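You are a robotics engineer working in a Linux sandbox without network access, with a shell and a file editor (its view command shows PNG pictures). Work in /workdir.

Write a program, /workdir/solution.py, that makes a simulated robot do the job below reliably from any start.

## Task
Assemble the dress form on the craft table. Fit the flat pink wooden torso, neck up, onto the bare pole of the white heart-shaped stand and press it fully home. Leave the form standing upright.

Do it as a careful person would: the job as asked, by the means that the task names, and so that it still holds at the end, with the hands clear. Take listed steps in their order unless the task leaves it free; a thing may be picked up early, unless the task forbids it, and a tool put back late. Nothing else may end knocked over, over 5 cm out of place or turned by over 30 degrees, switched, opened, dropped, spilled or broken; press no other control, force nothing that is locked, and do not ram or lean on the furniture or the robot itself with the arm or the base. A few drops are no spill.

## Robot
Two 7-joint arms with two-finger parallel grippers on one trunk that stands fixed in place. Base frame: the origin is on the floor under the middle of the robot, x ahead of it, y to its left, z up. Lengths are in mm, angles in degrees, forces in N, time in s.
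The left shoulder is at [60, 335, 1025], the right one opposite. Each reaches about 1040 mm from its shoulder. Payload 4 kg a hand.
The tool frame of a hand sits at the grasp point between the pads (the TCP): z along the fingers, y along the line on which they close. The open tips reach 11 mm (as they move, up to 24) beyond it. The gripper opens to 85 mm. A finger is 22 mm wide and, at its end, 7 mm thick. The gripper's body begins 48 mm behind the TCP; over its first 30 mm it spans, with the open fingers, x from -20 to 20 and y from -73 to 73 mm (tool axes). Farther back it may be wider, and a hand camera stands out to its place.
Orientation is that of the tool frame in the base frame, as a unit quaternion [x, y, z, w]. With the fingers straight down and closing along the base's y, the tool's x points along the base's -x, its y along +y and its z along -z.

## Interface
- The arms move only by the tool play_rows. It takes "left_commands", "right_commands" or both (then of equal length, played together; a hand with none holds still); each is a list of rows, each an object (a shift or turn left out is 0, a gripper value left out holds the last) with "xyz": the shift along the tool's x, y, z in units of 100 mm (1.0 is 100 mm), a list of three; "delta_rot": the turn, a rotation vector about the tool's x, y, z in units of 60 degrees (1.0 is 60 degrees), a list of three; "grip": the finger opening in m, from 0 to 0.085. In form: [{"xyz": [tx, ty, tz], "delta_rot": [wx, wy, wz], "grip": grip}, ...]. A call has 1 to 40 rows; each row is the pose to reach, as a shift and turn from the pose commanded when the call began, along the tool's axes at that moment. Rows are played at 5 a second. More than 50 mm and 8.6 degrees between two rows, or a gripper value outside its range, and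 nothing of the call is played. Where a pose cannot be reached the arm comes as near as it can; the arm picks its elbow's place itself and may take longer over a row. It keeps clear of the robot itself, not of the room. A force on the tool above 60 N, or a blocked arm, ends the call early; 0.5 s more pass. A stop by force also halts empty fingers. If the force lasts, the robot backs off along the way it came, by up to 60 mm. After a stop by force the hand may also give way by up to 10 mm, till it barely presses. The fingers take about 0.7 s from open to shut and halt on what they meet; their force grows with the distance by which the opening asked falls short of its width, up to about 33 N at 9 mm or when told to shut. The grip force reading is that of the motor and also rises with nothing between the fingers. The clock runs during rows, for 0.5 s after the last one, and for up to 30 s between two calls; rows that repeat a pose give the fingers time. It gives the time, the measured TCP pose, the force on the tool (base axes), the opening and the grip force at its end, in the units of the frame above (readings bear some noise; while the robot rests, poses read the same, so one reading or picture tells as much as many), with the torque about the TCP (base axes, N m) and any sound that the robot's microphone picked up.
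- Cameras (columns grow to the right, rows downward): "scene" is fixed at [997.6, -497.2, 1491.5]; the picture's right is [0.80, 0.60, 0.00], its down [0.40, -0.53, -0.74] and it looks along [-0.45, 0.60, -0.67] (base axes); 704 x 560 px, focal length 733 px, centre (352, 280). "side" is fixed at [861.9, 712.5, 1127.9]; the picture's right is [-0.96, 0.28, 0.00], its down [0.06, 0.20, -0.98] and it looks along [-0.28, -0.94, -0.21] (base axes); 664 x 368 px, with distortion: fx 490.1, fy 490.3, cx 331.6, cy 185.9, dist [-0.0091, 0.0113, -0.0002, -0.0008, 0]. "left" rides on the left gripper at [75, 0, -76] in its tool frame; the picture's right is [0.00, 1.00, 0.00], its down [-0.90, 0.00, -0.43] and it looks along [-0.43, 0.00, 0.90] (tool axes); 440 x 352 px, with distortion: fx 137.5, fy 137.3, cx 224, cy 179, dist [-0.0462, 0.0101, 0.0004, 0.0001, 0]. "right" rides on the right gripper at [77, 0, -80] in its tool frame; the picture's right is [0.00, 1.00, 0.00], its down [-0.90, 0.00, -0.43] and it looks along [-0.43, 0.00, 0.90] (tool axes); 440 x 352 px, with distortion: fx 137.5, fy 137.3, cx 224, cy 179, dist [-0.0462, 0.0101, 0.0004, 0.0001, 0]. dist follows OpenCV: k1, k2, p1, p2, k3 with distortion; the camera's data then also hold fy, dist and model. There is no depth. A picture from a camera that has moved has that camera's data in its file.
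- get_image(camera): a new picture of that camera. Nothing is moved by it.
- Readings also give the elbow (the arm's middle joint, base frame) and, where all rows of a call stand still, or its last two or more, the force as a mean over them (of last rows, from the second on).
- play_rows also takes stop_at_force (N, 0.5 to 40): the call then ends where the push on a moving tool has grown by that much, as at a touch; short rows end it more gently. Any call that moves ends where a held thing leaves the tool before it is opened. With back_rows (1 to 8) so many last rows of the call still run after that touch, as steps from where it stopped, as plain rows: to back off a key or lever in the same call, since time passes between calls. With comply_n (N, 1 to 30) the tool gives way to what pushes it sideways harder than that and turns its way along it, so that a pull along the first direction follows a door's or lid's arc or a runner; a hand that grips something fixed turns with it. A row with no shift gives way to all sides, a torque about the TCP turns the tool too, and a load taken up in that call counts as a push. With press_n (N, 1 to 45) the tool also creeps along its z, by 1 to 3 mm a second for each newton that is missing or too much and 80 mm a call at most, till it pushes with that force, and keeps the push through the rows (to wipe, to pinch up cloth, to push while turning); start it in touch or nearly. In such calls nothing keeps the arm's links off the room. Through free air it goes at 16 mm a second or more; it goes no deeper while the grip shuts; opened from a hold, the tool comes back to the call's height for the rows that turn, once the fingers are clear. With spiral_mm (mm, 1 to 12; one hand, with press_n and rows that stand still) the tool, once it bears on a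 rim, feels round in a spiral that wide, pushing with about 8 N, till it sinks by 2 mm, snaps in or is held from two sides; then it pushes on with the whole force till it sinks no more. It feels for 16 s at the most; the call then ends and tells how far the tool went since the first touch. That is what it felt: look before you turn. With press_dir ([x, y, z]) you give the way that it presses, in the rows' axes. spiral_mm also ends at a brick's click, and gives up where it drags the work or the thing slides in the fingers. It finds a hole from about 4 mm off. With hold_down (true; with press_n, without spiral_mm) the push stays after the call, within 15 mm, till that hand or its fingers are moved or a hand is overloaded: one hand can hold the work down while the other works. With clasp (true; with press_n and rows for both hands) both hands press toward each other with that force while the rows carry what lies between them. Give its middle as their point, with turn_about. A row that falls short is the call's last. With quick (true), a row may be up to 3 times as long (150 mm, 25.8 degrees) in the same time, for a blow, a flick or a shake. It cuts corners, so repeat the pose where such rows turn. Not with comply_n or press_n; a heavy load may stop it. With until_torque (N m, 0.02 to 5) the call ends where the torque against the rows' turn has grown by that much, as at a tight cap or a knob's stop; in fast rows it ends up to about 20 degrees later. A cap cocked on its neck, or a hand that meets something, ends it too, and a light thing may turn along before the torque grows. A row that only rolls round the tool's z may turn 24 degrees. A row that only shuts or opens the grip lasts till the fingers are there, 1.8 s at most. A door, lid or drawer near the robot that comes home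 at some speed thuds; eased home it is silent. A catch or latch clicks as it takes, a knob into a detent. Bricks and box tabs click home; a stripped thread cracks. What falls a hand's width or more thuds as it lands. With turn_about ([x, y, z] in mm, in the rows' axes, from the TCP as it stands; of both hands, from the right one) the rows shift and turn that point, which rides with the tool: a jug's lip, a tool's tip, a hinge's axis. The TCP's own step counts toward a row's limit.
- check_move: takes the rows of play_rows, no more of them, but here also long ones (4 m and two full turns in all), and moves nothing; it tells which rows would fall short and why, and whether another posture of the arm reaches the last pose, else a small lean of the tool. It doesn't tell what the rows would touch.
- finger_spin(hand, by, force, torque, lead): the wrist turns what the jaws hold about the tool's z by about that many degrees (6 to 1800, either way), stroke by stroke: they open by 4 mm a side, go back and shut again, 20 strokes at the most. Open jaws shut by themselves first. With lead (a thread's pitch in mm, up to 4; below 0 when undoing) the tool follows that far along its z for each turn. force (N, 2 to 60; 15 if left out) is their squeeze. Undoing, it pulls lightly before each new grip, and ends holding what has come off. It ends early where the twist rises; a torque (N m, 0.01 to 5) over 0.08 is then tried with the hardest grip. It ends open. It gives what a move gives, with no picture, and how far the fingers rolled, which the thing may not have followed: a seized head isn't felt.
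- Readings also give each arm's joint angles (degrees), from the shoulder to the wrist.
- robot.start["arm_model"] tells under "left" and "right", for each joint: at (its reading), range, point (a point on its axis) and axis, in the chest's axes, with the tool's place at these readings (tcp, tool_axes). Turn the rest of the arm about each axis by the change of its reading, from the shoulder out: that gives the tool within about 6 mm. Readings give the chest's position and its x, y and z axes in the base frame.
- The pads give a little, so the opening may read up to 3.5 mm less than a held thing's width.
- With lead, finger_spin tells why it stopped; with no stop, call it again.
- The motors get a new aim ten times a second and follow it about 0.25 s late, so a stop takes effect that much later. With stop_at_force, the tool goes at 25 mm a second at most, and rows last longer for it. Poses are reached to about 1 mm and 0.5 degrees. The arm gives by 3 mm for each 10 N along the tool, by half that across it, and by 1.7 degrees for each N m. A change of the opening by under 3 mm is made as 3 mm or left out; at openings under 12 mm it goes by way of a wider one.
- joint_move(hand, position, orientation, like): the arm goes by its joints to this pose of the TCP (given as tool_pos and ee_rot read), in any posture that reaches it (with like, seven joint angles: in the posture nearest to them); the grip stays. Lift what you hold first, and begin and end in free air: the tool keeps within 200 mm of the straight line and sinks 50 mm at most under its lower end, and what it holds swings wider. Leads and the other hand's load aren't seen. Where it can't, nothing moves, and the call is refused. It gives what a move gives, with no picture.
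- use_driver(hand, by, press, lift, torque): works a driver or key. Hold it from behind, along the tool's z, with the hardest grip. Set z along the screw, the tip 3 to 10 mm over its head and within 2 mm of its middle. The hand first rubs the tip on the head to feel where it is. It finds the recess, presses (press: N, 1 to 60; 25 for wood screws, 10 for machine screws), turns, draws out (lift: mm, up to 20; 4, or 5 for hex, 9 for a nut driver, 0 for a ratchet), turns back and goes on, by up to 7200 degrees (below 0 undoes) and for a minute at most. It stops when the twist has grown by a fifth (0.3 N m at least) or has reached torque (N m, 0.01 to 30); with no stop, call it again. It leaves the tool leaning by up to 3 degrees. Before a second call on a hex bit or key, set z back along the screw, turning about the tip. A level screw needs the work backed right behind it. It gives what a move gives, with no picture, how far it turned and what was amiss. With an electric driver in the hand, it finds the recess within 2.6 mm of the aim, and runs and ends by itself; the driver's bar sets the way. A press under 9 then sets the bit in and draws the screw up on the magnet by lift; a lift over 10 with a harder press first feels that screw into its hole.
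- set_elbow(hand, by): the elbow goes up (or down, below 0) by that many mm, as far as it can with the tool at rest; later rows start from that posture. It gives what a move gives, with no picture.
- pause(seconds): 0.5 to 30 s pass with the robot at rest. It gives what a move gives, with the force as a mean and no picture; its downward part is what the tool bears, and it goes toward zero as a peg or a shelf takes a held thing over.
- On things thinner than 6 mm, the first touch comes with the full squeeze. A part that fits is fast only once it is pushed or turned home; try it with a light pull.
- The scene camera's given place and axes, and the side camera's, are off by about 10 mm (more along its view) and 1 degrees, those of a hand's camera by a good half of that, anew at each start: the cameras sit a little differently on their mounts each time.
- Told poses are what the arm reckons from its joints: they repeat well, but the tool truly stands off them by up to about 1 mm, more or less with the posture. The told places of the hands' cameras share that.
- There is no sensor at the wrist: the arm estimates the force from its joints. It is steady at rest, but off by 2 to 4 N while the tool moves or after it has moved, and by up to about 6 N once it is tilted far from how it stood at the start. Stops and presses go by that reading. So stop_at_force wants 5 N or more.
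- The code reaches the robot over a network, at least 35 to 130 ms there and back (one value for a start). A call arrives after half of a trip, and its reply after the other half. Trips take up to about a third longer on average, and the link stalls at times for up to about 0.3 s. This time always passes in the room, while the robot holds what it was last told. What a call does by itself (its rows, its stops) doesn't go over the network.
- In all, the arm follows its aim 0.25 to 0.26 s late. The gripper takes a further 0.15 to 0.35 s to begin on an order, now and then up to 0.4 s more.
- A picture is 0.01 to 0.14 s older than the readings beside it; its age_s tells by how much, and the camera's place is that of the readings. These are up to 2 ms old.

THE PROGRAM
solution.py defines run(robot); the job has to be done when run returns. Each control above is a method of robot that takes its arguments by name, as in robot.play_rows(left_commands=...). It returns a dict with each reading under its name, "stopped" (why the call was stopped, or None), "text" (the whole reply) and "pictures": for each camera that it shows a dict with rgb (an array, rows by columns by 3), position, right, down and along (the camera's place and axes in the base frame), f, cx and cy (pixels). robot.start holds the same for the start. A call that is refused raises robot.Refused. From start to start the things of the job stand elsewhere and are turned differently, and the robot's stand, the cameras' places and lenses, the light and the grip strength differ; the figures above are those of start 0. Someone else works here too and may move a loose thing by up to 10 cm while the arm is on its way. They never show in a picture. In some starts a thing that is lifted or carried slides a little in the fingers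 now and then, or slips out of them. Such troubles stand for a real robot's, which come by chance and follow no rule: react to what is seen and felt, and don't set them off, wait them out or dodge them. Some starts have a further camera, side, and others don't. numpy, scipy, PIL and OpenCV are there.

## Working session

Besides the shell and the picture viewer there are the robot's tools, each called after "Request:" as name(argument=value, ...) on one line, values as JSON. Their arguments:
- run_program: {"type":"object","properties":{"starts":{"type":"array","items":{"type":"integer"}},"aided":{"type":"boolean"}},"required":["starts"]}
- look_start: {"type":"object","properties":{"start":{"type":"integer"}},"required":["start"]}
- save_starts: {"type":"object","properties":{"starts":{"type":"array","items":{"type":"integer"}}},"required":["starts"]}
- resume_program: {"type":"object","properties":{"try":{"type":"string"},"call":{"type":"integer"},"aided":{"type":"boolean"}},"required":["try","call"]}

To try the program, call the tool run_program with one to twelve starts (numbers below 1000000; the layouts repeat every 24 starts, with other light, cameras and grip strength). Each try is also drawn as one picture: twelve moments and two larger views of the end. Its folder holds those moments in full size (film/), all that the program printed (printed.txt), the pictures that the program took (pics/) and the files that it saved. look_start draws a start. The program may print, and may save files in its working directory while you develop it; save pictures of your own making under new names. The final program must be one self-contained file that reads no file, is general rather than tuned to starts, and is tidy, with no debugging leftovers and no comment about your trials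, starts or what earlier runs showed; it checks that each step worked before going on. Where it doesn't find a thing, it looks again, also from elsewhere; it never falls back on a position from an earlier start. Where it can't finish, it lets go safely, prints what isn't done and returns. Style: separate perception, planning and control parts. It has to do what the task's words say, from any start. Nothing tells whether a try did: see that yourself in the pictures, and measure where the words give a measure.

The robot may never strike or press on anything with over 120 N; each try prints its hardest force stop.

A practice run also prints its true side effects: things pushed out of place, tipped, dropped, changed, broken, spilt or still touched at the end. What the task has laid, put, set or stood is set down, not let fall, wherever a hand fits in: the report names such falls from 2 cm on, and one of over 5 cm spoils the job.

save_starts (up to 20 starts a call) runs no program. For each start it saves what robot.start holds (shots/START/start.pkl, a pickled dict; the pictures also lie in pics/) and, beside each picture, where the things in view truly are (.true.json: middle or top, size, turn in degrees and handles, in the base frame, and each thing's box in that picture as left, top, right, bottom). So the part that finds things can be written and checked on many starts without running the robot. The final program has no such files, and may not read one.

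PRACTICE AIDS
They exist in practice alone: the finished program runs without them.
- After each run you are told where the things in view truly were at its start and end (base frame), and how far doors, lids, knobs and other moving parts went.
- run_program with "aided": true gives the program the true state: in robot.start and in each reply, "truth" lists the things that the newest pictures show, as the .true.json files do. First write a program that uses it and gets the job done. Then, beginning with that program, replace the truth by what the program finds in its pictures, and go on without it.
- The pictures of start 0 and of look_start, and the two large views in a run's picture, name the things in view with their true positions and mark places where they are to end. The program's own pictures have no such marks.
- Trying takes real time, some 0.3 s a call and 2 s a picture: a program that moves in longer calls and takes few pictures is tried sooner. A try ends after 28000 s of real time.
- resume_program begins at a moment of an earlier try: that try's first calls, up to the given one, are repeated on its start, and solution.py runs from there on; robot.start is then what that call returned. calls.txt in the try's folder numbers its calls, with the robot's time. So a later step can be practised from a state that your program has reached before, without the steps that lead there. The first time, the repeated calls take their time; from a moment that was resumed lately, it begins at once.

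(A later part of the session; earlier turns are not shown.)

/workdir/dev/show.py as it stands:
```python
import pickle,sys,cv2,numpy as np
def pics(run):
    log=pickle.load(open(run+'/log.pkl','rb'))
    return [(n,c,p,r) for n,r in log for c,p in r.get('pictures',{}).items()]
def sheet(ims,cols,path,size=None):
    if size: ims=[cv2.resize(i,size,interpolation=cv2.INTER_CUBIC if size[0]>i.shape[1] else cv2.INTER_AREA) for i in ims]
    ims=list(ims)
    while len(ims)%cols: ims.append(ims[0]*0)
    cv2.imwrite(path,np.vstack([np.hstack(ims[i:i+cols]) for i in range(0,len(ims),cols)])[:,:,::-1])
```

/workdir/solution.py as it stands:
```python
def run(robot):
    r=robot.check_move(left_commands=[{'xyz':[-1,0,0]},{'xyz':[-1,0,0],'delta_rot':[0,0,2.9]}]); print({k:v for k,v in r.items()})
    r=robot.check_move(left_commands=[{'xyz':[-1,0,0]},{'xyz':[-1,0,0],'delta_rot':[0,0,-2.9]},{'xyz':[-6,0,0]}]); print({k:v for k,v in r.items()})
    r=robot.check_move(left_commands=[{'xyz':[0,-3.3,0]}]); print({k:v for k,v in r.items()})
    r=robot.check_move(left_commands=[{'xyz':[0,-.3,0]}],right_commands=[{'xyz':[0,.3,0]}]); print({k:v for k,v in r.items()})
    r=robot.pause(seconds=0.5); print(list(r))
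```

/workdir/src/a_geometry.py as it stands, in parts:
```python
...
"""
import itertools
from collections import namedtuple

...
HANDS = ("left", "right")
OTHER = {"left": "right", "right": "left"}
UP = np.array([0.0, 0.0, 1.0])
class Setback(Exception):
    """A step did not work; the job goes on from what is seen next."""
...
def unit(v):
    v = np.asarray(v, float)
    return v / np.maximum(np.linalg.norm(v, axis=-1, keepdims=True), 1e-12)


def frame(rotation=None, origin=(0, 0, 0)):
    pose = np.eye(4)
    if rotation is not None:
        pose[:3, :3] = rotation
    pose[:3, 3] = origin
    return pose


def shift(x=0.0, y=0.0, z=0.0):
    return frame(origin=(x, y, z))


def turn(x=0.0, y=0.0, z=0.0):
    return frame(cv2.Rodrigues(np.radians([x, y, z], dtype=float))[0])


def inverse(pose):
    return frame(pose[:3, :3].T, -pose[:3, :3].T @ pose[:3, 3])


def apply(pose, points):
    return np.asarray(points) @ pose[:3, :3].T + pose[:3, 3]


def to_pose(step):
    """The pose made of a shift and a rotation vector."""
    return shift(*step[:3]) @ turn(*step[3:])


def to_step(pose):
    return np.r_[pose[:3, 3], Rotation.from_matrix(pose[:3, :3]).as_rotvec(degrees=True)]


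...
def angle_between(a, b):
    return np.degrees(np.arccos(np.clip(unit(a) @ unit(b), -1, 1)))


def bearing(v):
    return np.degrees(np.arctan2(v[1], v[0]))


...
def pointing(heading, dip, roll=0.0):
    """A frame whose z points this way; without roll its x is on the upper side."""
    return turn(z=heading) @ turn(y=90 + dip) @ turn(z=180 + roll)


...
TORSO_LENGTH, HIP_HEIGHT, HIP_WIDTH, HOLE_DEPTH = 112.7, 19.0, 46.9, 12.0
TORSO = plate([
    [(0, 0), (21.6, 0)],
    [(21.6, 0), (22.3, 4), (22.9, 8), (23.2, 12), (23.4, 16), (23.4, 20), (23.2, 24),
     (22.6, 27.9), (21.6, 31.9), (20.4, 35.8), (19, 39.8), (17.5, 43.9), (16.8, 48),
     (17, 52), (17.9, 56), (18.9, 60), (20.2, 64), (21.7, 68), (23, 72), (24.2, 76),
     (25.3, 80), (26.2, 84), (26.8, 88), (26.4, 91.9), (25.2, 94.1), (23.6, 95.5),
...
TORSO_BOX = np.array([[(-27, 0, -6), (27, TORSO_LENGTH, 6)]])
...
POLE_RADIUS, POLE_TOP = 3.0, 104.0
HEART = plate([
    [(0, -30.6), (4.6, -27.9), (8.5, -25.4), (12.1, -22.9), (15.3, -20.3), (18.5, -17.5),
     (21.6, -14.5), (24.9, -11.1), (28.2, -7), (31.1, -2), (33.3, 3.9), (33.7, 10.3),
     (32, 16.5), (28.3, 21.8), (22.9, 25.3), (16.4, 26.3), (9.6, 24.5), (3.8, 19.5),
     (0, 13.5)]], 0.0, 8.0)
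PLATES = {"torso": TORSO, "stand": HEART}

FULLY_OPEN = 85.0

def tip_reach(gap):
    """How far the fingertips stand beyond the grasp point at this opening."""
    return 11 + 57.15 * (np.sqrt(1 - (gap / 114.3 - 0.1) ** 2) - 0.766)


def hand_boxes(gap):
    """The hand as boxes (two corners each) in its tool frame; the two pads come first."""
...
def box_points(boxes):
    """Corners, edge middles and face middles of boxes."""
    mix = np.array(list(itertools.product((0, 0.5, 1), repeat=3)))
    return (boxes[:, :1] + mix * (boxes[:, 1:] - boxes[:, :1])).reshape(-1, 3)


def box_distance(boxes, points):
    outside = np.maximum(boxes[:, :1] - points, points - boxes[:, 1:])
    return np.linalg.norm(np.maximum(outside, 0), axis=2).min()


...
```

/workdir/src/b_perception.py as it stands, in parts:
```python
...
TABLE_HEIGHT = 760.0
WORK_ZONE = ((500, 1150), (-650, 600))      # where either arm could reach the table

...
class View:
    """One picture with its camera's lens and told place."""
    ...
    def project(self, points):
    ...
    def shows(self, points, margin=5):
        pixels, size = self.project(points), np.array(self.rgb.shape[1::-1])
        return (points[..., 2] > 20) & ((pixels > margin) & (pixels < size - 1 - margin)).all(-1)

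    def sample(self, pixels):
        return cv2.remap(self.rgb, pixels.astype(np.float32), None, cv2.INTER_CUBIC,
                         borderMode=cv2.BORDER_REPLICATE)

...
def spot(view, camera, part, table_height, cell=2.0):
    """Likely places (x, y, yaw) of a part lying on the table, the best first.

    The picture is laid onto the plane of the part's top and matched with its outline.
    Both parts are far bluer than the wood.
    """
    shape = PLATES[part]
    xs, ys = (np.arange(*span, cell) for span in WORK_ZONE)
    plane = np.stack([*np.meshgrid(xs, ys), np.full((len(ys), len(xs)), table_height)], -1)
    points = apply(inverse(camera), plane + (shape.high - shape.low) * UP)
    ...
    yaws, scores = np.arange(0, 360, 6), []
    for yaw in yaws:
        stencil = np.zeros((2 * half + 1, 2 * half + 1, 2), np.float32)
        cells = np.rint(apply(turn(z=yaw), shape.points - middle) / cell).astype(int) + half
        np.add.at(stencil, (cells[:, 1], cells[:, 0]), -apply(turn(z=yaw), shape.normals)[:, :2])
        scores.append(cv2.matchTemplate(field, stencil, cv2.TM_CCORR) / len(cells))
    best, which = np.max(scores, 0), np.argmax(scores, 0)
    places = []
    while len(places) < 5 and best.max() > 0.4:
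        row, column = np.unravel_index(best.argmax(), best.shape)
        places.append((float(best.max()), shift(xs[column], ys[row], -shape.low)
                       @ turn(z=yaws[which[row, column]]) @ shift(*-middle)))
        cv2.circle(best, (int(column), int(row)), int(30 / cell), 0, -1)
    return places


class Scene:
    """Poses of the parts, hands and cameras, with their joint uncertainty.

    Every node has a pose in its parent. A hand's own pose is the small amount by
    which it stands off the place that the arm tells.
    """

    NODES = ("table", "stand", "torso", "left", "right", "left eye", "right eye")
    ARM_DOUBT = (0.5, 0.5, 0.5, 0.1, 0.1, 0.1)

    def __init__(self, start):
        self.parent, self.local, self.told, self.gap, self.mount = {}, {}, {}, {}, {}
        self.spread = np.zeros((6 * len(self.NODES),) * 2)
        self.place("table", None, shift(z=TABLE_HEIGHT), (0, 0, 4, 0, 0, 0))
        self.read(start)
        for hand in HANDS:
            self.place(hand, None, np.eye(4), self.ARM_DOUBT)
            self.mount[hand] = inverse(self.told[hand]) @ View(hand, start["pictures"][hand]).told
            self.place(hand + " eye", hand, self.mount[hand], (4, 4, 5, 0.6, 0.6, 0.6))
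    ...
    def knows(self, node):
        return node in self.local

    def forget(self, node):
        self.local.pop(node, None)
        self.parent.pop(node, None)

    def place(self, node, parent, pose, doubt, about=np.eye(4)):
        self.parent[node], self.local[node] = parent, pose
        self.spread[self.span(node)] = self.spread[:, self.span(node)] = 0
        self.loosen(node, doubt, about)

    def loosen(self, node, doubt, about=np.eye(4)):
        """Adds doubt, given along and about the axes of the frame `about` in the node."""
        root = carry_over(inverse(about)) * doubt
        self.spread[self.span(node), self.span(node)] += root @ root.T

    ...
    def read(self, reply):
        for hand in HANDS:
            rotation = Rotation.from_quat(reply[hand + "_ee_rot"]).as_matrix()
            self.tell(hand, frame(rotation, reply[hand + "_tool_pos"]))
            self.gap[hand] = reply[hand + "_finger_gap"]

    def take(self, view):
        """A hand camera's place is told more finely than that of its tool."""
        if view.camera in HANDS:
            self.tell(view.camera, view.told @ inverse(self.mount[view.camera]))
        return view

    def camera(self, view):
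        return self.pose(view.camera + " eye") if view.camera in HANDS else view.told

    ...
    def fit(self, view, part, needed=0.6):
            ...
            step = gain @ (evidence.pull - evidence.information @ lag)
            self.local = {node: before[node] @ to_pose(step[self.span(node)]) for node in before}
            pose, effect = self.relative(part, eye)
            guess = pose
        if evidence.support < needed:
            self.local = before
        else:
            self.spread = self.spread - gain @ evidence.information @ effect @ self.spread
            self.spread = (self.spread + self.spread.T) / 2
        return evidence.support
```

View /tmp/b.png

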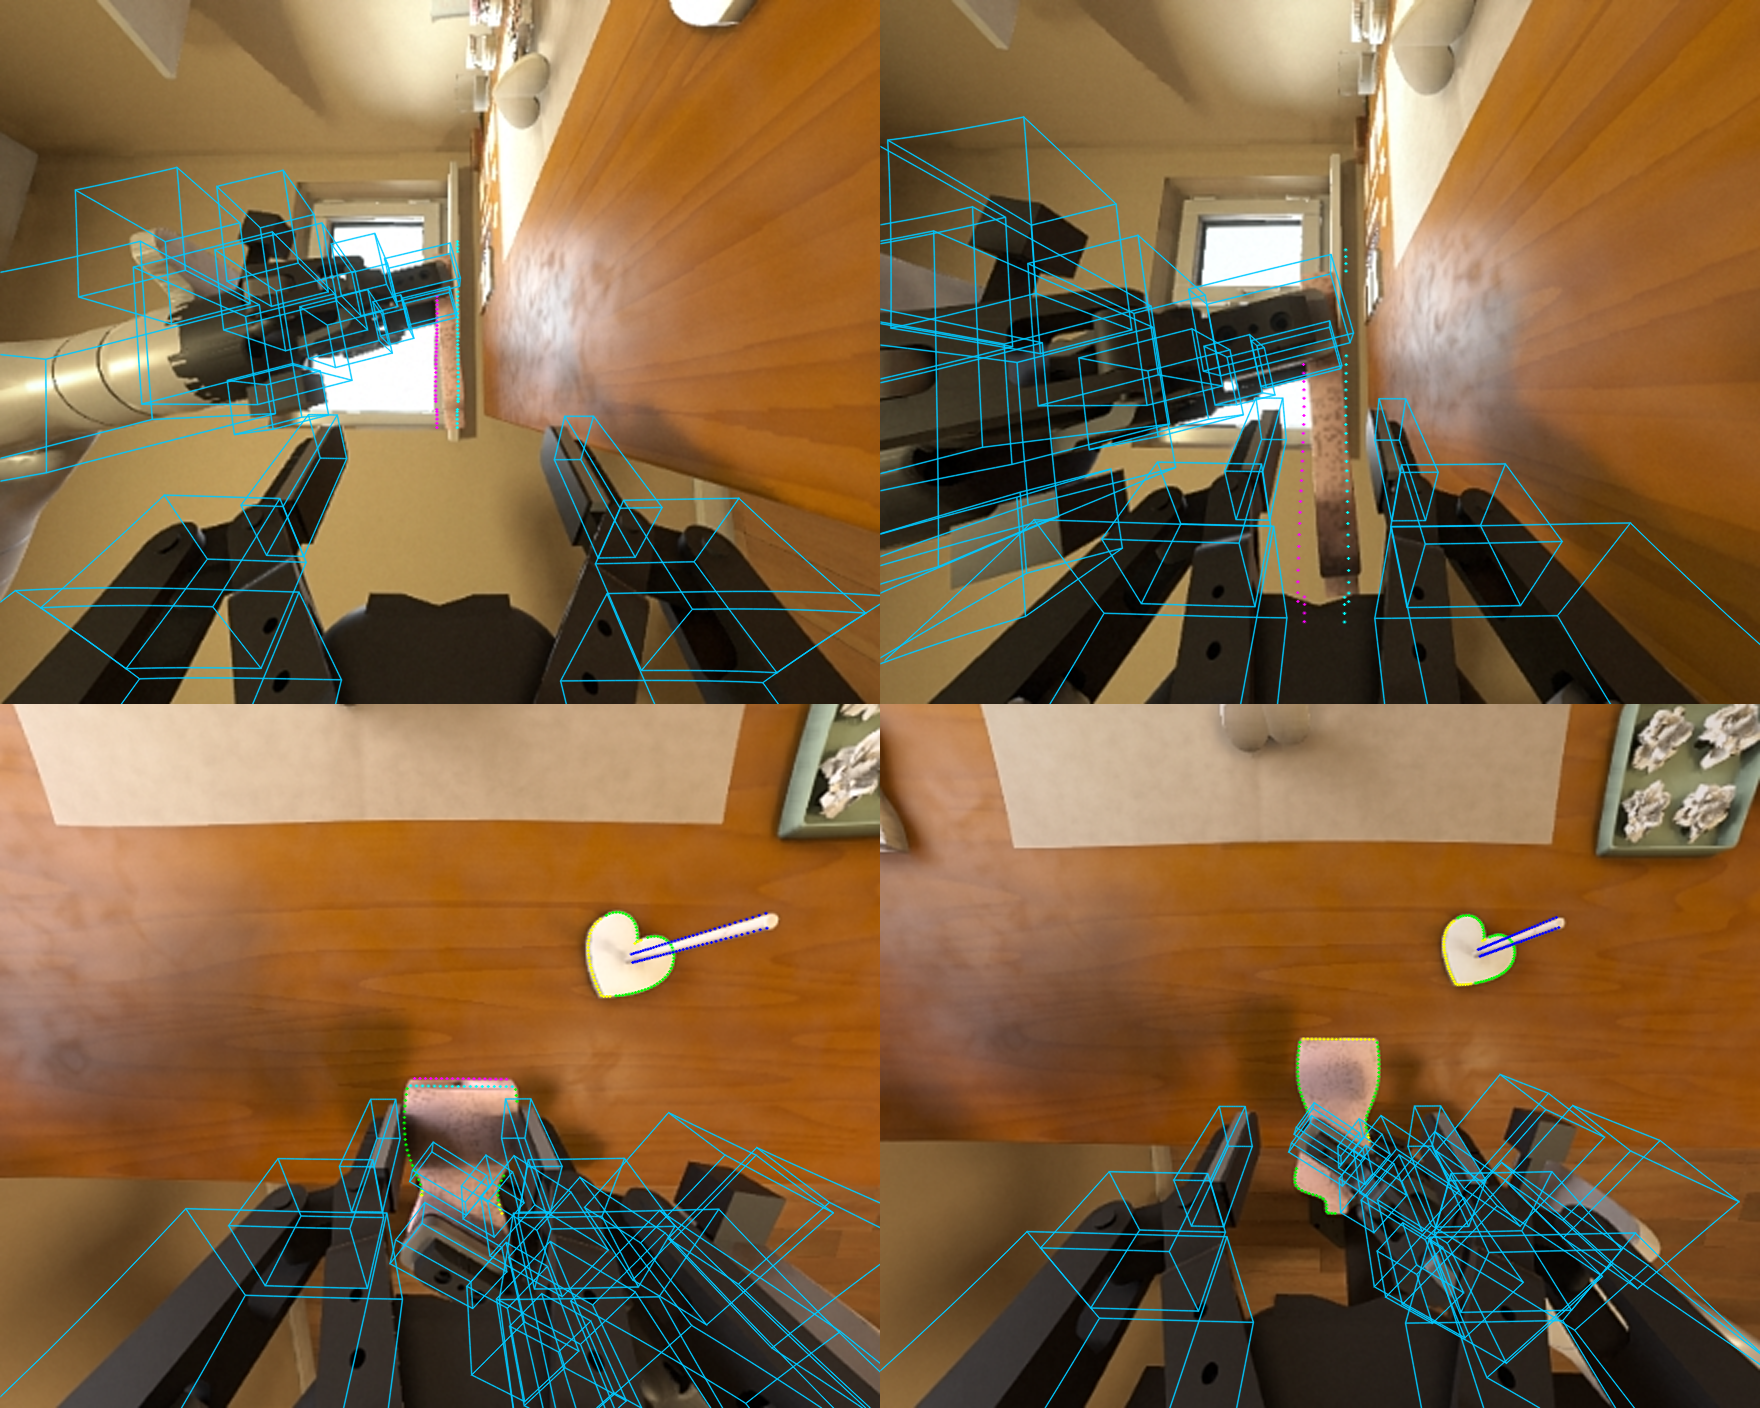

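```bash
cd /workdir/src && python - <<'E'
s=open('b_perception.py').read()
s=s.replace("WORK_ZONE = ((500, 1150), (-650, 600))      # where either arm could reach the table","WORK_ZONE = ((540, 1100), (-620, 520))      # the table within reach of either arm")
s=s.replace('''    """Likely places (x, y, yaw) of a part lying on the table, the best first.''','''    """Likely poses of a part that lies on the table, with their scores, the best first.''')
s=s.replace("""    while len(places) < 5 and best.max() > 0.4:""","""    while len(places) < 5 and best.max() > 0.45:""")
s=s.replace('''class Scene:
    """Poses''','''def pinkness(view, pose):
    """Above zero for a pink face; white, brown and bare wood come out below."""
    inner = (TORSO.points - 5 * TORSO.normals)[:, None] * [[1, 1, 1], [0.4, 1, 1]]
    colours = np.log(np.maximum(view.sample(view.project(apply(pose, inner))), 0) + 10)
    return np.median(colours @ [1, -2, 1])


class Scene:
    """Poses''')
s+='''    def find(self, view, part):
        """Looks for a part anywhere on the table; a hand camera also checks its edges."""
        for score, pose in spot(view, self.camera(view), part, self.pose("table")[2, 3]):
            seen = inverse(self.camera(view)) @ self.pose("table") @ pose
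            if part == "torso" and pinkness(view, seen) < -0.03:
                continue
            trial = copy.deepcopy(self)
            trial.place(part, "table", pose, self.FOUND_DOUBT[part], shift(*MIDDLES[part]))
            if (trial.fit(view, part, 0.65) or 0) >= 0.65 if view.camera in HANDS else score > 0.75:
                vars(self).update(vars(trial))
                return True
        return False

    def track(self, view, part):
        """Whether the picture shows the part, where it was or wherever it now lies."""
        if self.knows(part):
            support = self.fit(view, part)
            if support is None or support >= 0.6 or self.parent[part] != "table":
                return (support or 0) >= 0.6
        return self.find(view, part)

    def attach(self, part, parent, doubt, about, pose=None):
        """The part rides on this parent from now on."""
        if pose is None:
            pose = inverse(self.pose(parent)) @ self.pose(part)
        self.place(part, parent, pose, doubt, about)


'''
s=s.replace('''            self.spread = (self.spread + self.spread.T) / 2
        return evidence.support


    def find''','''            self.spread = (self.spread + self.spread.T) / 2
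        return evidence.support

    def find''')
s=s.replace('''    ARM_DOUBT = (0.5, 0.5, 0.5, 0.1, 0.1, 0.1)
''','''    ARM_DOUBT = (0.5, 0.5, 0.5, 0.1, 0.1, 0.1)
    FOUND_DOUBT = {"stand": (12, 12, 0.2, 0.1, 0.1, 5), "torso": (12, 12, 0.2, 0.1, 0.1, 4)}
''')
open('b_perception.py','w').write(s)
s=open('a_geometry.py').read()
s=s.replace("import itertools\n","import copy\nimport itertools\n")
s=s.replace('''PLATES = {"torso": TORSO, "stand": HEART}
''','''PLATES = {"torso": TORSO, "stand": HEART}
MIDDLES = {"torso": (0, TORSO_LENGTH / 2, 0), "stand": (0, 0, 0)}
''')
open('a_geometry.py','w').write(s)
E
cat > c_planning.py <<'E'
# ------------------------------------------------------------------ planning

HIP_GAP, FACE_GAP = 64.0, 42.0      # openings with which the two grasps are approached
CHEST = shift(y=66)                 # where the pads take the torso's faces
HIPS = shift(y=HIP_HEIGHT)
STAND_POINTS = np.vstack([HEART.points[::4] + HEART.high * UP,
                          np.linspace(0, POLE_TOP, 12)[:, None] * UP])


def hip_grasp(lean):
    """The tool in the lying torso's frame: across the hips, the camera at the hole's end."""
    lowest = 11 * abs(np.sin(np.radians(lean)))
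    beyond = (TORSO.high - 0.5 - lowest) / np.cos(np.radians(lean))
    return (HIPS @ turn(z=90) @ turn(y=180 + lean)
            @ shift(x=lean / 8, z=beyond - tip_reach(HIP_WIDTH)))


def face_grasp(dip, side):
    """The tool in the torso's frame: pads on the faces, the camera at the hole's end."""
    return CHEST @ turn(y=90 * side) @ turn(z=-90) @ turn(y=dip) @ shift(z=-4)


def upright(place, heading, grasp):
    """The torso neck up with its hole at this place, the holding tool on this heading."""
    pose = turn(x=90)
    return shift(*place) @ turn(z=heading - bearing((pose @ grasp)[:3, 2])) @ pose


def glide(start, goal, long_way=False):
    """The pose at a share of the way as a function, the way's length and its turn and roll."""
    change = inverse(start) @ goal
    swing = unit(np.cross(UP, change[:3, 2])) * angle_between(UP, change[:3, 2])
    roll = bearing((inverse(turn(*swing)) @ change)[:, 0])
    if long_way:
        roll -= np.copysign(360, roll)

    def at(share):
        return start @ shift(*share * change[:3, 3]) @ turn(*share * swing) @ turn(z=share * roll)

    return at, np.linalg.norm(change[:3, 3]), np.hypot(np.linalg.norm(swing), roll), roll


def leg(start, goal, stride, twist=7.5, long_way=False):
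    """Poses from start to goal, no farther apart than this, with a soft start and stop."""
    at, length, angle, _ = glide(start, goal, long_way)
    count = int(np.ceil(max(length / stride, angle / twist, 1)))
    pace = np.r_[0.5, np.ones(count - 1), 0.5] if count > 2 else np.ones(count)
    return [at(share) for share in np.cumsum(pace) / pace.sum()]


class Planner:
    """Chooses grasps, places and ways that are within reach and clear of everything."""

    def __init__(self, start, scene):
        self.scene, self.shoulder, self.roll_sign = scene, {}, {}
        chest = frame(np.transpose(start["chest axes"]), start["chest position"])
        for hand in HANDS:
            model = start["arm_model"][hand]
            shoulder, elbow, wrist = np.array(model["point"])[[1, 3, 5]]
            self.shoulder[hand] = apply(chest, shoulder)
            self.roll_sign[hand] = np.sign(np.dot(model["axis"][6], model["tool_axes"][2]))
        self.arm_length = np.linalg.norm(elbow - shoulder) + np.linalg.norm(wrist - elbow)
        self.hand_length = np.linalg.norm(model["tcp"] - wrist)

    def wrist(self, tool):
        return tool[:3, 3] - self.hand_length * tool[:3, 2]

    def strain(self, hand, tool):
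        """Grows as the arm stretches or its wrist bends; infinite out of reach."""
        arm = self.wrist(tool) - self.shoulder[hand]
        spare, bend = self.arm_length - np.linalg.norm(arm), angle_between(arm, tool[:3, 2])
        if not 9 < spare < 440 or bend > 115:
            return np.inf
        return 20 / spare + (bend / 100) ** 4

    def clearance(self, hand, tool, gap, others=True, floor=True):
        """The least room around a hand at this pose and around what it holds."""
        scene, boxes = self.scene, hand_boxes(gap)
        holder = scene.parent.get("torso")
        bodies, obstacles = [(tool, boxes)], [np.full((1, 3), 1e4)]
        if holder == hand:
            bodies.append((tool @ scene.local["torso"], TORSO_BOX))
        if scene.knows("stand"):
            obstacles.append(apply(scene.pose("stand"), STAND_POINTS))
        if others:
            other = OTHER[hand]
            obstacles.append(apply(scene.pose(other), box_points(hand_boxes(scene.gap[other]))))
            if holder in (other, "stand"):
                obstacles.append(apply(scene.pose("torso"), TORSO.points[::3]))
        room = [box_distance(b, apply(inverse(pose), np.vstack(obstacles))) for pose, b in bodies]
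        if floor:
            room += [apply(pose, box_points(b))[:, 2].min() - scene.pose("table")[2, 3]
                     for pose, b in bodies]
        return min(room)

    def routes(self, hand, start, goal, roll_joint, stride, twist):
        """Clear ways to the goal as lists of poses, the simplest first."""
        gap = self.scene.gap[hand]
        ends = [self.clearance(hand, pose, gap) for pose in (start, goal)]
        roll = glide(start, goal)[3]
        wound = abs(roll_joint + self.roll_sign[hand] * roll) > 170 and abs(roll) > 100
        detours = [(0, 0), (60, 0), (60, 60), (140, 60), (140, 160), (40, 200)]
        for long_way, (rise, back) in itertools.product((wound, not wound), detours):
            level = max(start[2, 3], goal[2, 3])
            a, b = (shift(*back * unit((self.shoulder[hand] - pose[:3, 3]) * [1, 1, 0]))
                    @ shift(z=rise and level + rise - pose[2, 3]) @ pose for pose in (start, goal))
            path = leg(a, b, stride, twist, long_way)
            if rise:
                path = leg(start, a, stride) + path + leg(b, goal, stride)
            if all(self.clearance(hand, pose, gap) > min(20, 0.8 * min(ends))
                   and self.strain(hand, pose) < np.inf for pose in path[:-1]):
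                yield path

    def lookout(self, hand, place, roll, height=300):
        """A pose from which the hand's camera sees the table round this place."""
        heading = bearing(place - self.shoulder[hand][:2]) / 2
        tool = pointing(heading, 60 if roll else 45, roll)
        eye = turn(z=heading) @ shift(x=-0.6 * height, z=self.scene.pose("table")[2, 3] + height)
        tool[:3, 3] = eye[:3, 3] + [*place, 0] - (tool @ self.scene.mount[hand])[:3, 3]
        for _ in range(40):
            if self.strain(hand, tool) > 1:
                tool = shift(*10 * unit(self.shoulder[hand] - self.wrist(tool)) * [1, 1, 0]) @ tool
        return tool

    def pick(self, hand, torso):
        """The best grasp by the hips of the torso lying at this pose, or None."""
        options = []
        for lean in range(-25, 40, 5):
            tool = torso @ hip_grasp(lean)
            way = [tool @ shift(z=-back) for back in (0, 30, 60)]
            room = min(self.clearance(hand, pose, HIP_GAP, False, False) for pose in way)
            strain = max(self.strain(hand, pose) for pose in way)
            if room > 3 and strain < np.inf:
                options.append((strain + (lean / 20) ** 2 + 8 / room, lean))
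        return hip_grasp(min(options)[1]) if options else None

    def viewpoints(self, viewer, holder_heading):
        """Poses (cost, tool) from which the free hand sees the torso's face over the pole."""
        top = apply(self.scene.pose("stand"), POLE_TOP * UP)
        toward = 1 if viewer == "left" else -1
        options = []
        for skew, distance, dip in itertools.product(range(-20, 50, 10), (125, 160, 210), (20, 8)):
            heading = holder_heading - toward * (90 - skew)
            tool = pointing(heading, dip)
            eye = top + apply(turn(z=heading), [-distance, 0, 0.55 * distance])
            tool[:3, 3] = eye - (tool @ self.scene.mount[viewer])[:3, 3]
            cost = self.strain(viewer, tool) + (skew / 35) ** 2 + distance / 100 - dip / 50
            if cost < np.inf:
                options.append((cost, tool))
        return sorted(options, key=lambda option: option[0])

    def fitting(self, hand, grasps):
        """The best (cost, grasp, heading) for holding the torso over the pole, or None."""
        top = apply(self.scene.pose("stand"), POLE_TOP * UP)
        straight = bearing(top - self.shoulder[hand])
        options = []
        for heading in straight + np.arange(-30, 40, 10):
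            views = self.viewpoints(OTHER[hand], heading)
            for penalty, grasp in grasps:
                strain = max(self.strain(hand, upright(top + rise * UP, heading, grasp) @ grasp)
                             for rise in (-HOLE_DEPTH, 25))
                if views and strain < np.inf:
                    options.append((strain + views[0][0] + penalty, grasp, heading))
        return min(options, key=lambda option: option[0]) if options else None

    def roles(self):
        """The hands that could fit the torso, each with its grasp by the faces, best first."""
        options = []
        for hand, side in (("right", 1), ("left", -1)):
            best = self.fitting(hand, [((25 - dip) / 25, face_grasp(dip, side))
                                       for dip in (25, 15, 5)])
            if best:
                options.append((best[0], hand, best[1]))
        return [option[1:] for option in sorted(options, key=lambda option: option[0])]

    def meeting(self, grasps):
        """Where the torso is held flat and low while it changes hands; grasps by hand."""
        scene = self.scene
        torso, stand = apply(scene.pose("torso"), MIDDLES["torso"]), scene.pose("stand")[:3, 3]
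        inward = max(torso[0], min(stand[0], torso[0] + 80))
        options = []
        for x, y, rise, yaw in itertools.product(inward + np.arange(-90, 70, 30),
                                                 range(-300, 301, 40), (85, 185),
                                                 range(30, 151, 15)):
            pose = (shift(x, y, stand[2] + rise) @ turn(z=yaw)
                    @ inverse(shift(*MIDDLES["torso"])))
            cost = (sum(self.strain(hand, pose @ grasp) for hand, grasp in grasps.items())
                    + abs(x - inward) / 100 + abs(y - torso[1]) / 400 + rise / 80)
            left, right = (self.wrist(pose @ grasps[hand]) for hand in HANDS)
            if cost < np.inf and left[1] - right[1] > 220:
                options.append((cost, pose))
        for _, pose in sorted(options, key=lambda option: option[0]):
            room = [self.clearance(hand, pose @ grasp @ shift(z=-back), HIP_GAP, False, False)
                    for hand, grasp in grasps.items() for back in (0, 40, 80)]
            if min(room) > 25:
                return pose
        raise Setback("no room to pass the torso from hand to hand")


class TapSearch:
    """Where the hole may truly be relative to where it is seen, given the taps that missed."""

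    CELL, PLAY, SCATTER = 0.1, 0.45, 0.3

    def __init__(self):
        self.grid = np.stack(np.meshgrid(*[np.arange(-3, 3.01, self.CELL)] * 2), -1)
        squared = (self.grid ** 2).sum(-1)
        self.belief = np.exp(-squared / (2 * 0.35 ** 2)) + 0.04 * np.exp(-squared / 2)

    def missed(self, offset):
        distance = np.linalg.norm(self.grid - offset, axis=-1)
        self.belief *= 1 - 0.8 / (1 + np.exp((distance - self.PLAY) / 0.12))

    def best(self):
        chance = cv2.GaussianBlur(self.belief, (0, 0), self.SCATTER / self.CELL)
        return self.grid[np.unravel_index(chance.argmax(), chance.shape)]


E
cat > d_control.py <<'E'
# ------------------------------------------------------------------- control

class Rig:
    """Moves the arms, takes the pictures and keeps the scene up to date."""

    MOST_ROWS = 40

    def __init__(self, robot):
        self.robot, self.reply, self.sounds = robot, robot.start, []
        self.scene = Scene(robot.start)
        self.planner = Planner(robot.start, self.scene)
        self.aim = dict(self.scene.told)        # the commanded poses, which rows start from

    def note(self, reply):
        self.reply = reply
        self.scene.read(reply)
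        self.sounds.append(str(reply.get("heard")))
        holder = self.scene.parent.get("torso")
        if holder in HANDS and (self.scene.gap[holder] < 6 or "left the tool" in str(reply["stopped"])):
            self.scene.forget("torso")
            self.aim = dict(self.scene.told)
            raise Setback("the torso slipped out of the fingers")

    def force(self, hand):
        return np.array(self.reply[hand + "_wrist_force"])

    def view(self, camera):
        picture = self.robot.get_image(camera=camera)["pictures"][camera]
        return self.scene.take(View(camera, picture))

    def commands(self, hand, path, gap=None):
        steps = [to_step(inverse(self.aim[hand]) @ pose) for pose in path]
        grip = {} if gap is None else {"grip": gap / 1000}
        return {hand + "_commands": [{"xyz": list(step[:3] / 100),
                                      "delta_rot": list(step[3:] / 60), **grip} for step in steps]}

    def play(self, hand, path, gap=None, pressing=False, **options):
        """Plays the poses; returns whether the hand was stopped on the way."""
        for first in range(0, len(path), self.MOST_ROWS):
            part = path[first:first + self.MOST_ROWS]
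            reply = self.robot.play_rows(**self.commands(hand, part, gap), **options)
            self.aim[hand] = part[-1]
            self.note(reply)
            lag = to_step(inverse(self.aim[hand]) @ self.scene.told[hand])
            if reply["stopped"] or (not pressing and np.abs(lag).max() > 4):
                self.aim[hand] = self.scene.told[hand]
                return True
            if not pressing:
                self.aim[hand] = self.aim[hand] @ to_pose(0.3 * lag)
        return False

    def told_for(self, hand, tool):
        """What the arm has to be told so that the tool truly gets to this pose."""
        return tool @ inverse(self.scene.local[hand])

    def move(self, hand, tool, stride=20.0, gap=None):
        """A straight move through free air."""
        path = leg(self.aim[hand], self.told_for(hand, tool), stride, twist=5)
        if self.play(hand, path + path[-1:], gap):
            raise Setback(f"the {hand} hand did not get where it was sent")

    def touch(self, hand, tool, force=6):
        """Goes slowly toward this pose; returns whether it met something."""
        return self.play(hand, leg(self.aim[hand], self.told_for(hand, tool), 2.5),
                         stop_at_force=force)

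    def grip(self, hand, gap):
        self.play(hand, [self.aim[hand]] * 2, gap)
        return self.scene.gap[hand]

    def can_follow(self, hand, path):
        sparse = path[::-int(np.ceil(len(path) / self.MOST_ROWS))][::-1]
        return "fall short" not in self.robot.check_move(**self.commands(hand, sparse))["text"]

    def travel(self, hand, tool, gap=None):
        """Goes to a pose by a way that is clear, by the joints if no such way is in reach."""
        loaded = self.scene.parent.get("torso") == hand
        goal = self.told_for(hand, tool)
        routes = self.planner.routes(hand, self.aim[hand], goal,
                                     self.reply[hand + "_joint angles"][6],
                                     *((25, 6) if loaded else (40, 8)))
        for path in routes:
            if self.can_follow(hand, path):
                if not self.play(hand, path + path[-1:], gap):
                    return
                break
        self.swing(hand, goal)
        if gap is not None:
            self.grip(hand, gap)

    def swing(self, hand, goal):
        """Changes the arm's posture well above the table, then comes down to the goal."""
        safe = self.scene.pose("table")[2, 3] + 290
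        start, end = (shift(z=max(0, safe - pose[2, 3])) @ pose for pose in (self.aim[hand], goal))
        inward = shift(*10 * unit((self.planner.shoulder[hand] - goal[:3, 3]) * [1, 1, 0]))
        for _ in range(30):
            if self.planner.strain(hand, end) > 2:
                end = inward @ end
        self.play(hand, leg(self.aim[hand], start, 25))
        try:
            reply = self.robot.joint_move(
                hand=hand, position=list(end[:3, 3]),
                orientation=list(Rotation.from_matrix(end[:3, :3]).as_quat()))
        except self.robot.Refused as refusal:
            raise Setback(f"the {hand} arm finds no way") from refusal
        self.note(reply)
        self.aim[hand] = self.scene.told[hand]
        if self.play(hand, leg(self.aim[hand], goal, 25) + [goal]):
            raise Setback(f"the {hand} hand did not get where it was sent")


E
cat > e_task.py <<'E'
# ---------------------------------------------------------------------- task

class Job:
    """The steps of the assembly; each checks its outcome and raises Setback if it failed."""

    PRESS_FORCE, NECK_FORCE = 20.0, 32.0

    def __init__(self, robot):
        self.rig = Rig(robot)
        self.scene, self.planner = self.rig.scene, self.rig.planner
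        self.fixed_cameras = [c for c in robot.start["pictures"] if c not in HANDS]

    def pole_top(self):
        return apply(self.scene.pose("stand"), POLE_TOP * UP)

    def depth(self):
        """How far the mouth of the hole is below the top of the pole."""
        return self.pole_top()[2] - self.scene.pose("torso")[2, 3]

    def look(self, camera):
        """Takes a picture; returns which parts it shows."""
        view = self.rig.view(camera)
        return {part for part in ("stand", "torso") if self.scene.track(view, part)}

    def survey(self):
        """Looks over the table from more and more places until both parts are found."""
        rig, seen = self.rig, set()
        for k, (x, y) in enumerate(((800, 170), (930, 100), (680, 130), (850, 420))):
            for hand, side in (("left", 1), ("right", -1)):
                if k > 0 and len(seen) == 2:
                    return
                rig.travel(hand, self.planner.lookout(hand, np.array([x, side * y]), 180), FULLY_OPEN)
                seen |= self.look(hand)
        raise Setback("the parts are not in view")

    def pick(self, hand):
        """Lifts the torso off the table by its hips."""
        rig, scene = self.rig, self.scene
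        for back in (110, 40, 40, 40):
            grasp = self.planner.pick(hand, scene.pose("torso"))
            if grasp is None:
                raise Setback("the torso has moved out of reach")
            before = scene.pose("torso")
            rig.travel(hand, before @ grasp @ shift(z=-back), HIP_GAP)
            if "torso" not in self.look(hand):
                raise Setback("the torso is not where it was")
            if back < 50 and np.abs(to_step(inverse(before) @ scene.pose("torso"))).max() < 5:
                break
        else:
            raise Setback("the torso does not lie still")
        tool = scene.pose("torso") @ grasp
        rig.move(hand, tool @ shift(z=-14))
        if not rig.touch(hand, shift(z=-12) @ tool) or scene.pose(hand)[2, 3] > tool[2, 3] + 3:
            rig.move(hand, tool @ shift(z=-50))
            raise Setback("the fingers did not come down on the table")
        rig.move(hand, shift(z=3) @ scene.pose(hand))
        if abs(rig.grip(hand, 0) - HIP_WIDTH) > 4:
            rig.grip(hand, HIP_GAP)
            rig.move(hand, tool @ shift(z=-50))
            raise Setback("the fingers did not close on the hips")
        along = (inverse(scene.pose("torso")) @ scene.pose(hand))[1, 3] - grasp[1, 3]
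        scene.attach("torso", hand, (0.3, 2, 1.5, 4, 1, 3), HIPS, inverse(shift(y=along) @ grasp))

    def hold_at(self, hand, torso):
        """The tool's pose that brings the held torso to this pose."""
        return torso @ inverse(self.scene.local["torso"])

    def pass_over(self, giver, taker, grasp, meeting):
        """The taker closes on the torso's faces, then the giver lets go of the hips."""
        rig, scene = self.rig, self.scene
        rig.move(giver, shift(z=30) @ scene.pose(giver), 12)
        rig.travel(giver, self.hold_at(giver, meeting))
        self.look(giver)
        self.look(taker)
        rig.move(taker, scene.pose("torso") @ grasp @ shift(z=-42))
        self.look(taker)
        rig.move(taker, scene.pose("torso") @ grasp, 12)
        if abs(rig.grip(taker, 0) - 2 * TORSO.high) > 3.5:
            rig.grip(taker, FACE_GAP)
            rig.move(taker, scene.pose(taker) @ shift(z=-80))
            raise Setback("the fingers did not close on the faces")
        scene.attach("torso", taker, (2, 2, 0.15, 0.3, 0.3, 4), CHEST, inverse(grasp))
        rig.grip(giver, FULLY_OPEN)
        rig.move(giver, scene.pose(giver) @ shift(z=-60))
        self.look(giver)

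    def watch(self, holder):
        """Measures the hole against the pole with both hand cameras."""
        scene = self.scene
        scene.loosen("torso", (1.5, 1.5, 0.05, 0.05, 0.05, 2.5), CHEST)
        scene.loosen("stand", (0.3, 0.3, 0, 0, 0, 0.3))
        views = [self.rig.view(hand) for hand in (OTHER[holder], holder)]
        if not scene.track(views[0], "stand"):
            raise Setback("the stand is not where it was")
        if not scene.track(views[0], "torso"):
            scene.loosen("torso", (5, 5, 0, 0, 0, 12), CHEST)
            if not scene.track(views[0], "torso"):
                raise Setback("the torso is not in the fingers as it was")
        for part in ("stand", "torso"):
            scene.fit(views[1], part)

    def over_pole(self, hand, heading, rise, offset=(0, 0)):
        grasp = inverse(self.scene.local["torso"])
        return upright(self.pole_top() + [*offset, rise], heading, grasp) @ grasp

    def present(self, holder):
        """Brings the torso neck up over the pole, and the free hand's camera beside it."""
        rig, scene, viewer = self.rig, self.scene, OTHER[holder]
        for _ in range(4):
            plan = self.planner.fitting(holder, [(0, inverse(scene.local["torso"]))])
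            if plan is None:
                raise Setback("the stand is out of reach with this grasp")
            heading, top = plan[2], self.pole_top()
            side = 1 if viewer == "left" else -1
            middle = np.array([top[0], side * max(side * top[1] + 230, side * scene.pose(holder)[1, 3] + 120)])
            rig.travel(viewer, self.planner.lookout(viewer, middle, 0), FULLY_OPEN)
            rig.travel(holder, self.over_pole(holder, heading, 25))
            for _, tool in self.planner.viewpoints(viewer, heading):
                if self.planner.clearance(viewer, tool, FULLY_OPEN) > 25:
                    rig.travel(viewer, tool)
                    break
            self.watch(holder)
            if np.linalg.norm(self.pole_top() - top) < 20:
                return heading
        raise Setback("the stand does not stay in its place")

    def sink(self, hand, tool, stride=1.5):
        self.rig.play(hand, leg(self.rig.aim[hand], self.rig.told_for(hand, tool), stride),
                      pressing=True)

    def thread(self, holder, heading):
        """Taps the torso lightly onto the pole until the pole slides into the hole."""
        rig, scene, search = self.rig, self.scene, TapSearch()
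        top = self.pole_top()
        rig.move(holder, self.over_pole(holder, heading, 6), 6)
        for _ in range(25):
            self.watch(holder)
            if np.linalg.norm(self.pole_top() - top) > 15:
                raise Setback("the stand was moved")
            offset = search.best()
            rig.move(holder, self.over_pole(holder, heading, 2.5, offset), 3)
            for depth in (3, 6, 9):
                self.sink(holder, self.over_pole(holder, heading, -depth, offset))
                if self.depth() < depth - 1.6:
                    break
            else:
                self.watch(holder)
                aside = np.linalg.norm((scene.pose("torso")[:3, 3] - self.pole_top())[:2])
                if self.depth() > 6 and aside < 1.8:
                    return
            search.missed((scene.pose("torso")[:3, 3] - self.pole_top())[:2])
            self.sink(holder, shift(z=5 + self.depth()) @ scene.pose(holder), 3)
        raise Setback("the pole does not find the hole")

    def press(self, hand, limit):
        """Pushes straight down with up to this force, eases off and tells if it snapped in."""
        rig = self.rig
        heard, start, rest = len(rig.sounds), rig.aim[hand], rig.force(hand)[2]
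        for travel in np.arange(12, limit + 14, 4):
            rig.play(hand, leg(rig.aim[hand], shift(z=-travel) @ start, 1.5), pressing=True)
            snapped = any("snap" in sound or "click" in sound for sound in rig.sounds[heard:])
            sunk = start[2, 3] - self.scene.told[hand][2, 3]
            if snapped or rig.force(hand)[2] - rest > limit or sunk > 9:
                break
        rig.play(hand, leg(rig.aim[hand], shift(z=-sunk) @ start, 4), pressing=True)
        return snapped

    def let_go(self, holder):
        rig, scene = self.rig, self.scene
        scene.attach("torso", "stand", (0.5, 3, 0.5, 1, 3, 1), np.eye(4))
        rig.grip(holder, FACE_GAP)
        rig.move(holder, scene.pose(holder) @ shift(z=-70), 12)
        self.look(OTHER[holder])

    def assemble(self):
        self.survey()
        taker, grasp = self.planner.roles()[0]
        giver = OTHER[taker]
        hips = self.planner.pick(giver, self.scene.pose("torso"))
        meeting = self.planner.meeting({giver: hips, taker: grasp})
        self.rig.travel(taker, meeting @ grasp @ shift(z=-90), FACE_GAP)
        self.pick(giver)
        self.pass_over(giver, taker, grasp, meeting)
        heading = self.present(taker)
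        self.thread(taker, heading)
        snapped = self.press(taker, self.PRESS_FORCE)
        self.let_go(taker)
        print("snapped", snapped, self.depth())


def run(robot):
    Job(robot).assemble()
E
cat > ../dev/trace.py <<'E'


# ======================= development tracing (not part of the final program)
import pickle, time, traceback
_run = run
np.set_printoptions(precision=2, suppress=True, linewidth=220)
class _Tap:
    def __init__(s, r):
        s._r = r; s.start = r.start; s.Refused = r.Refused; s.log = [('start', {}, r.start)]; s.t = 0; s.n = 0
    def __getattr__(s, name):
        f = getattr(s._r, name)
        def call(**kw):
            try: rep = f(**kw)
            except s.Refused as e:
                print('      REFUSED', name, e); s.log.append((name, kw, str(e))); raise
            s.log.append((name, kw, rep)); s.n += 1; s.t = rep.get('t', s.t)
            if name == 'check_move':
                if 'fall short' in rep['text']: print('      check:', rep['text'][:230].replace('\n', ' '))
            elif name != 'get_image':
                h = kw.get('hand') or ('left' if 'left_commands' in kw else 'right')
                print('   #%d t%.1f %s %s x%d' % (s.n, s.t, name[:5], h, len(kw.get(h + '_commands', []))), rep[h + '_tool_pos'], 'F', rep[h + '_wrist_force'], 'gap', rep[h + '_finger_gap'], rep[h + '_finger_force'], 'q', np.round(rep[h + '_joint angles']).astype(int).tolist(), rep.get('heard') or '', (rep['stopped'] or '')[:90])
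            for t in rep.get('truth', []) if name == 'get_image' else []:
                if t['name'][:6] in ('heart-', 'pink t'): print('        truth', t['name'][:5], t.get('centre'), t.get('yaw'), t.get('tilt'))
            return rep
        return call
_fits = []
def _wrap():
    fit = Scene.fit
    def traced(s, view, part, *a, **k):
        before = s.pose(part); snap = copy.deepcopy(s)
        r = fit(s, view, part, *a, **k); T = s.pose(part)
        if not hasattr(view, 'no'): view.no = len(_T.log) - 1 - [n == 'get_image' and kw['camera'] == view.camera for n, kw, _ in _T.log[::-1]].index(True)
        _fits.append((view.no, view.camera, part, r, vars(snap), vars(copy.deepcopy(s))))
        if r is not None: print('      fit %d #%d %s %s %.2f' % (len(_fits) - 1, view.no, view.camera, part, r), apply(T, MIDDLES[part]), 'yaw %.1f' % bearing(T[:, 0]), 'moved', to_step(inverse(before) @ T), s.parent[part], 'table %.1f' % s.pose('table')[2, 3])
        return r
    Scene.fit = traced
    for name in [n for n in vars(Job) if callable(getattr(Job, n)) and n not in ('__init__', 'pole_top', 'depth', 'over_pole', 'hold_at', 'sink', 'look', 'watch')]:
        def mk(f, name):
            def g(s, *a, **k):
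                print('>>', name, [x for x in a if isinstance(x, (str, float, int))], 't%.1f' % _T.t)
                try: r = f(s, *a, **k)
                except Setback as e: print('<< SETBACK', name, e); raise
                return r
            return g
        setattr(Job, name, mk(getattr(Job, name), name))
    sink = Job.sink
    def tsink(s, *a, **k):
        sink(s, *a, **k); print('        hole-pole', s.scene.pose('torso')[:3, 3] - s.pole_top(), 'tilt %.1f' % angle_between(s.scene.pose('torso')[:3, 1], UP))
    Job.sink = tsink
    global spot, pinkness
    sp, pk = spot, pinkness
    def spot(*a, **k):
        r = sp(*a, **k); print('      spot', a[0].camera, a[2], [(round(s, 2), *np.round(apply(T, MIDDLES[a[2]])[:2]).tolist()) for s, T in r]); return r
    def pinkness(*a):
        r = pk(*a); print('      pink %.3f' % r); return r
def run(robot):
    global _T
    _T = _Tap(robot); _wrap()
    try: _run(_T)
    except Exception: traceback.print_exc(file=__import__('sys').stdout)
    finally:
        print('END t', _T.t, 'calls', _T.n)
        pickle.dump((_T.log, _fits), open('trace.pkl', 'wb'))
E
cat > ../dev/build.sh <<'E'
#!/bin/bash
cd /workdir; cat src/[a-e]_*.py > solution.py; [ "$1" = final ] || cat dev/trace.py >> solution.py; python -m py_compile solution.py && wc -l solution.py
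E
chmod +x ../dev/build.sh; ../dev/build.sh; cd ../dev; cat > t2.py <<'E'
from lib import *
print(hip_grasp(15)); print(face_grasp(25,1)); print(face_grasp(25,-1)); print(pointing(0,45)); print(pointing(0,90,180))
import json
for n,t in((5,(723,80)),(13,(723,130)),(15,(823,180)),(14,(823,130)),(8,(723,130)),(4,(823,180))):
    st=pickle.load(open(f'../shots/{n}/start.pkl','rb'))
    S=[x for f in glob.glob(f'../shots/{n}/pics/*.true.json') for x in (lambda j:j if isinstance(j,list) else j['things'])(json.load(open(f))) if x['name'][:5]=='heart'][0]
    sc=Scene(st); pl=Planner(st,sc)
    sc.place('stand','table',shift(*S['centre'][:2]),np.ones(6)); sc.place('torso','table',shift(t[0]+56,t[1],6)@turn(z=90),np.ones(6))
    t0=time.time(); ro=pl.roles(); taker,g=ro[0]; hips=pl.pick(OTHER[taker],sc.pose('torso')); t1=time.time()
    m=pl.meeting({taker:g,OTHER[taker]:hips})
    f=pl.fitting(taker,[(0,g)])
    print(n,S['centre'],[(h,np.degrees(np.arcsin(-g[1,2])).round()) for h,g in ro],'lean',np.degrees(np.arcsin(-hips[1,2])).round(),'meet',apply(m,MIDDLES['torso']),bearing(m[:,0]),'head',f[2],pl.viewpoints(OTHER[taker],f[2])[0][1][:3,3],bearing(pl.viewpoints(OTHER[taker],f[2])[0][1][:3,2]),t1-t0,time.time()-t1)
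E
python t2.py
```

```text
1114 solution.py
[[-0.   -1.   -0.    0.  ]
 [-0.97  0.   -0.26 22.06]
 [ 0.26  0.   -0.97 18.65]
 [ 0.    0.    0.    1.  ]]
[[-0.42  0.    0.91 -3.63]
 [-0.91  0.   -0.42 67.69]
 [-0.   -1.    0.   -0.  ]
 [ 0.    0.    0.    1.  ]]
[[ 0.42  0.   -0.91  3.63]
 [-0.91  0.   -0.42 67.69]
 [ 0.    1.    0.   -0.  ]
 [ 0.    0.    0.    1.  ]]
[[ 0.71  0.    0.71  0.  ]
 [ 0.   -1.    0.    0.  ]
 [ 0.71  0.   -0.71  0.  ]
 [ 0.    0.    0.    1.  ]]
[[-1. -0.  0.  0.]
 [-0.  1.  0.  0.]
 [-0. -0. -1.  0.]
 [ 0.  0.  0.  1.]]
5 [836.0, 4.0, 812.0] [('left', np.float64(25.0)), ('right', np.float64(25.0))] lean 25.0 meet [ 802.65 -100.    845.  ] 119.99999999999999 head -43.110535066388465 [784.27 -51.63 834.3 ] 46.889464933611535 0.04182839393615723 0.12746095657348633
13 [782.0, 27.0, 812.0] [('left', np.float64(25.0)), ('right', np.float64(25.0))] lean 30.0 meet [782. -60. 845.] 119.99999999999999 head -42.99330229507818 [730.1  -28.97 834.9 ] 47.00669770492183 0.0422062873840332 0.12884521484375
15 [955.0, -233.0, 812.0] [('right', np.float64(25.0))] lean 20.0 meet [812.65 180.   845.  ] 75.0 head 36.39919287393161 [ 875.07 -155.91  851.71] -43.60080712606839 0.04188394546508789 0.12946629524230957
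14 [839.0, -320.0, 812.0] [('right', np.float64(25.0)), ('left', np.float64(15.0))] lean 25.0 meet [809. 140. 845.] 75.0 head 30.5559414268874 [ 789.19 -262.57  832.09] -49.4440585731126 0.04152846336364746 0.12723612785339355
8 [721.0, -13.0, 812.0] [('right', np.float64(25.0)), ('left', np.float64(25.0))] lean 10.0 meet [722.65 220.   845.  ] 75.0 head 45.88733471112022 [667.5   40.82 832.78] -44.11266528887978 0.04118204116821289 0.12900090217590332
4 [934.0, -27.0, 812.0] [('right', np.float64(25.0)), ('left', np.float64(25.0))] lean 20.0 meet [812.65 180.   845.  ] 75.0 head 39.396544679676055 [876.26  24.47 831.39] -40.603455320323945 0.041283607482910156 0.1272900104522705
```

```bash
cd /workdir/src && python - <<'E'
s=open('c_planning.py').read()
s=s.replace('''        """The best grasp by the hips of the torso lying at this pose, or None."""''','''        """The best (cost, grasp) by the hips of the torso lying at this pose, or None."""''')
s=s.replace('''                options.append((strain + (lean / 20) ** 2 + 8 / room, lean))
        return hip_grasp(min(options)[1]) if options else None''','''                options.append((strain + (lean / 18) ** 2 + 8 / room, hip_grasp(lean)))
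        return cheapest(options)''')
s=s.replace('''        return min(options, key=lambda option: option[0]) if options else None

    def roles(self):
        """The hands that could fit the torso, each with its grasp by the faces, best first."""
        options = []
        for hand, side in (("right", 1), ("left", -1)):
            best = self.fitting(hand, [((25 - dip) / 25, face_grasp(dip, side))
                                       for dip in (25, 15, 5)])
            if best:
                options.append((best[0], hand, best[1]))
        return [option[1:] for option in sorted(options, key=lambda option: option[0])]
''','''        return cheapest(options)

    def roles(self, torso):
        """The best (cost, giver, grasps by hand) for a torso lying at this pose, or None."""
        options = []
        for taker, side in (("right", 1), ("left", -1)):
            giver = OTHER[taker]
            hips = self.pick(giver, torso)
            faces = self.fitting(taker, [((25 - dip) / 25, face_grasp(dip, side))
                                         for dip in (25, 15, 5)])
            if hips and faces:
                options.append((hips[0] + faces[0], giver, {giver: hips[1], taker: faces[1]}))
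        return cheapest(options)
''')
s=s.replace('''def hip_grasp(lean):''','''def cheapest(options):
    return min(options, key=lambda option: option[0], default=None)


def hip_grasp(lean):''')
open('c_planning.py','w').write(s)
s=open('e_task.py').read()
s=s.replace('''            grasp = self.planner.pick(hand, scene.pose("torso"))
            if grasp is None:
                raise Setback("the torso has moved out of reach")
            before = scene.pose("torso")
''','''            before = scene.pose("torso")
            plan = self.planner.pick(hand, before)
            if plan is None:
                raise Setback("the torso has moved out of reach")
            grasp = plan[1]
''')
s=s.replace('''        taker, grasp = self.planner.roles()[0]
        giver = OTHER[taker]
        hips = self.planner.pick(giver, self.scene.pose("torso"))
        meeting = self.planner.meeting({giver: hips, taker: grasp})
''','''        _, giver, grasps = self.planner.roles(self.scene.pose("torso"))
        taker = OTHER[giver]
        grasp, meeting = grasps[taker], self.planner.meeting(grasps)
''')
open('e_task.py','w').write(s)
E
../dev/build.sh
```

```text
1120 solution.py
```

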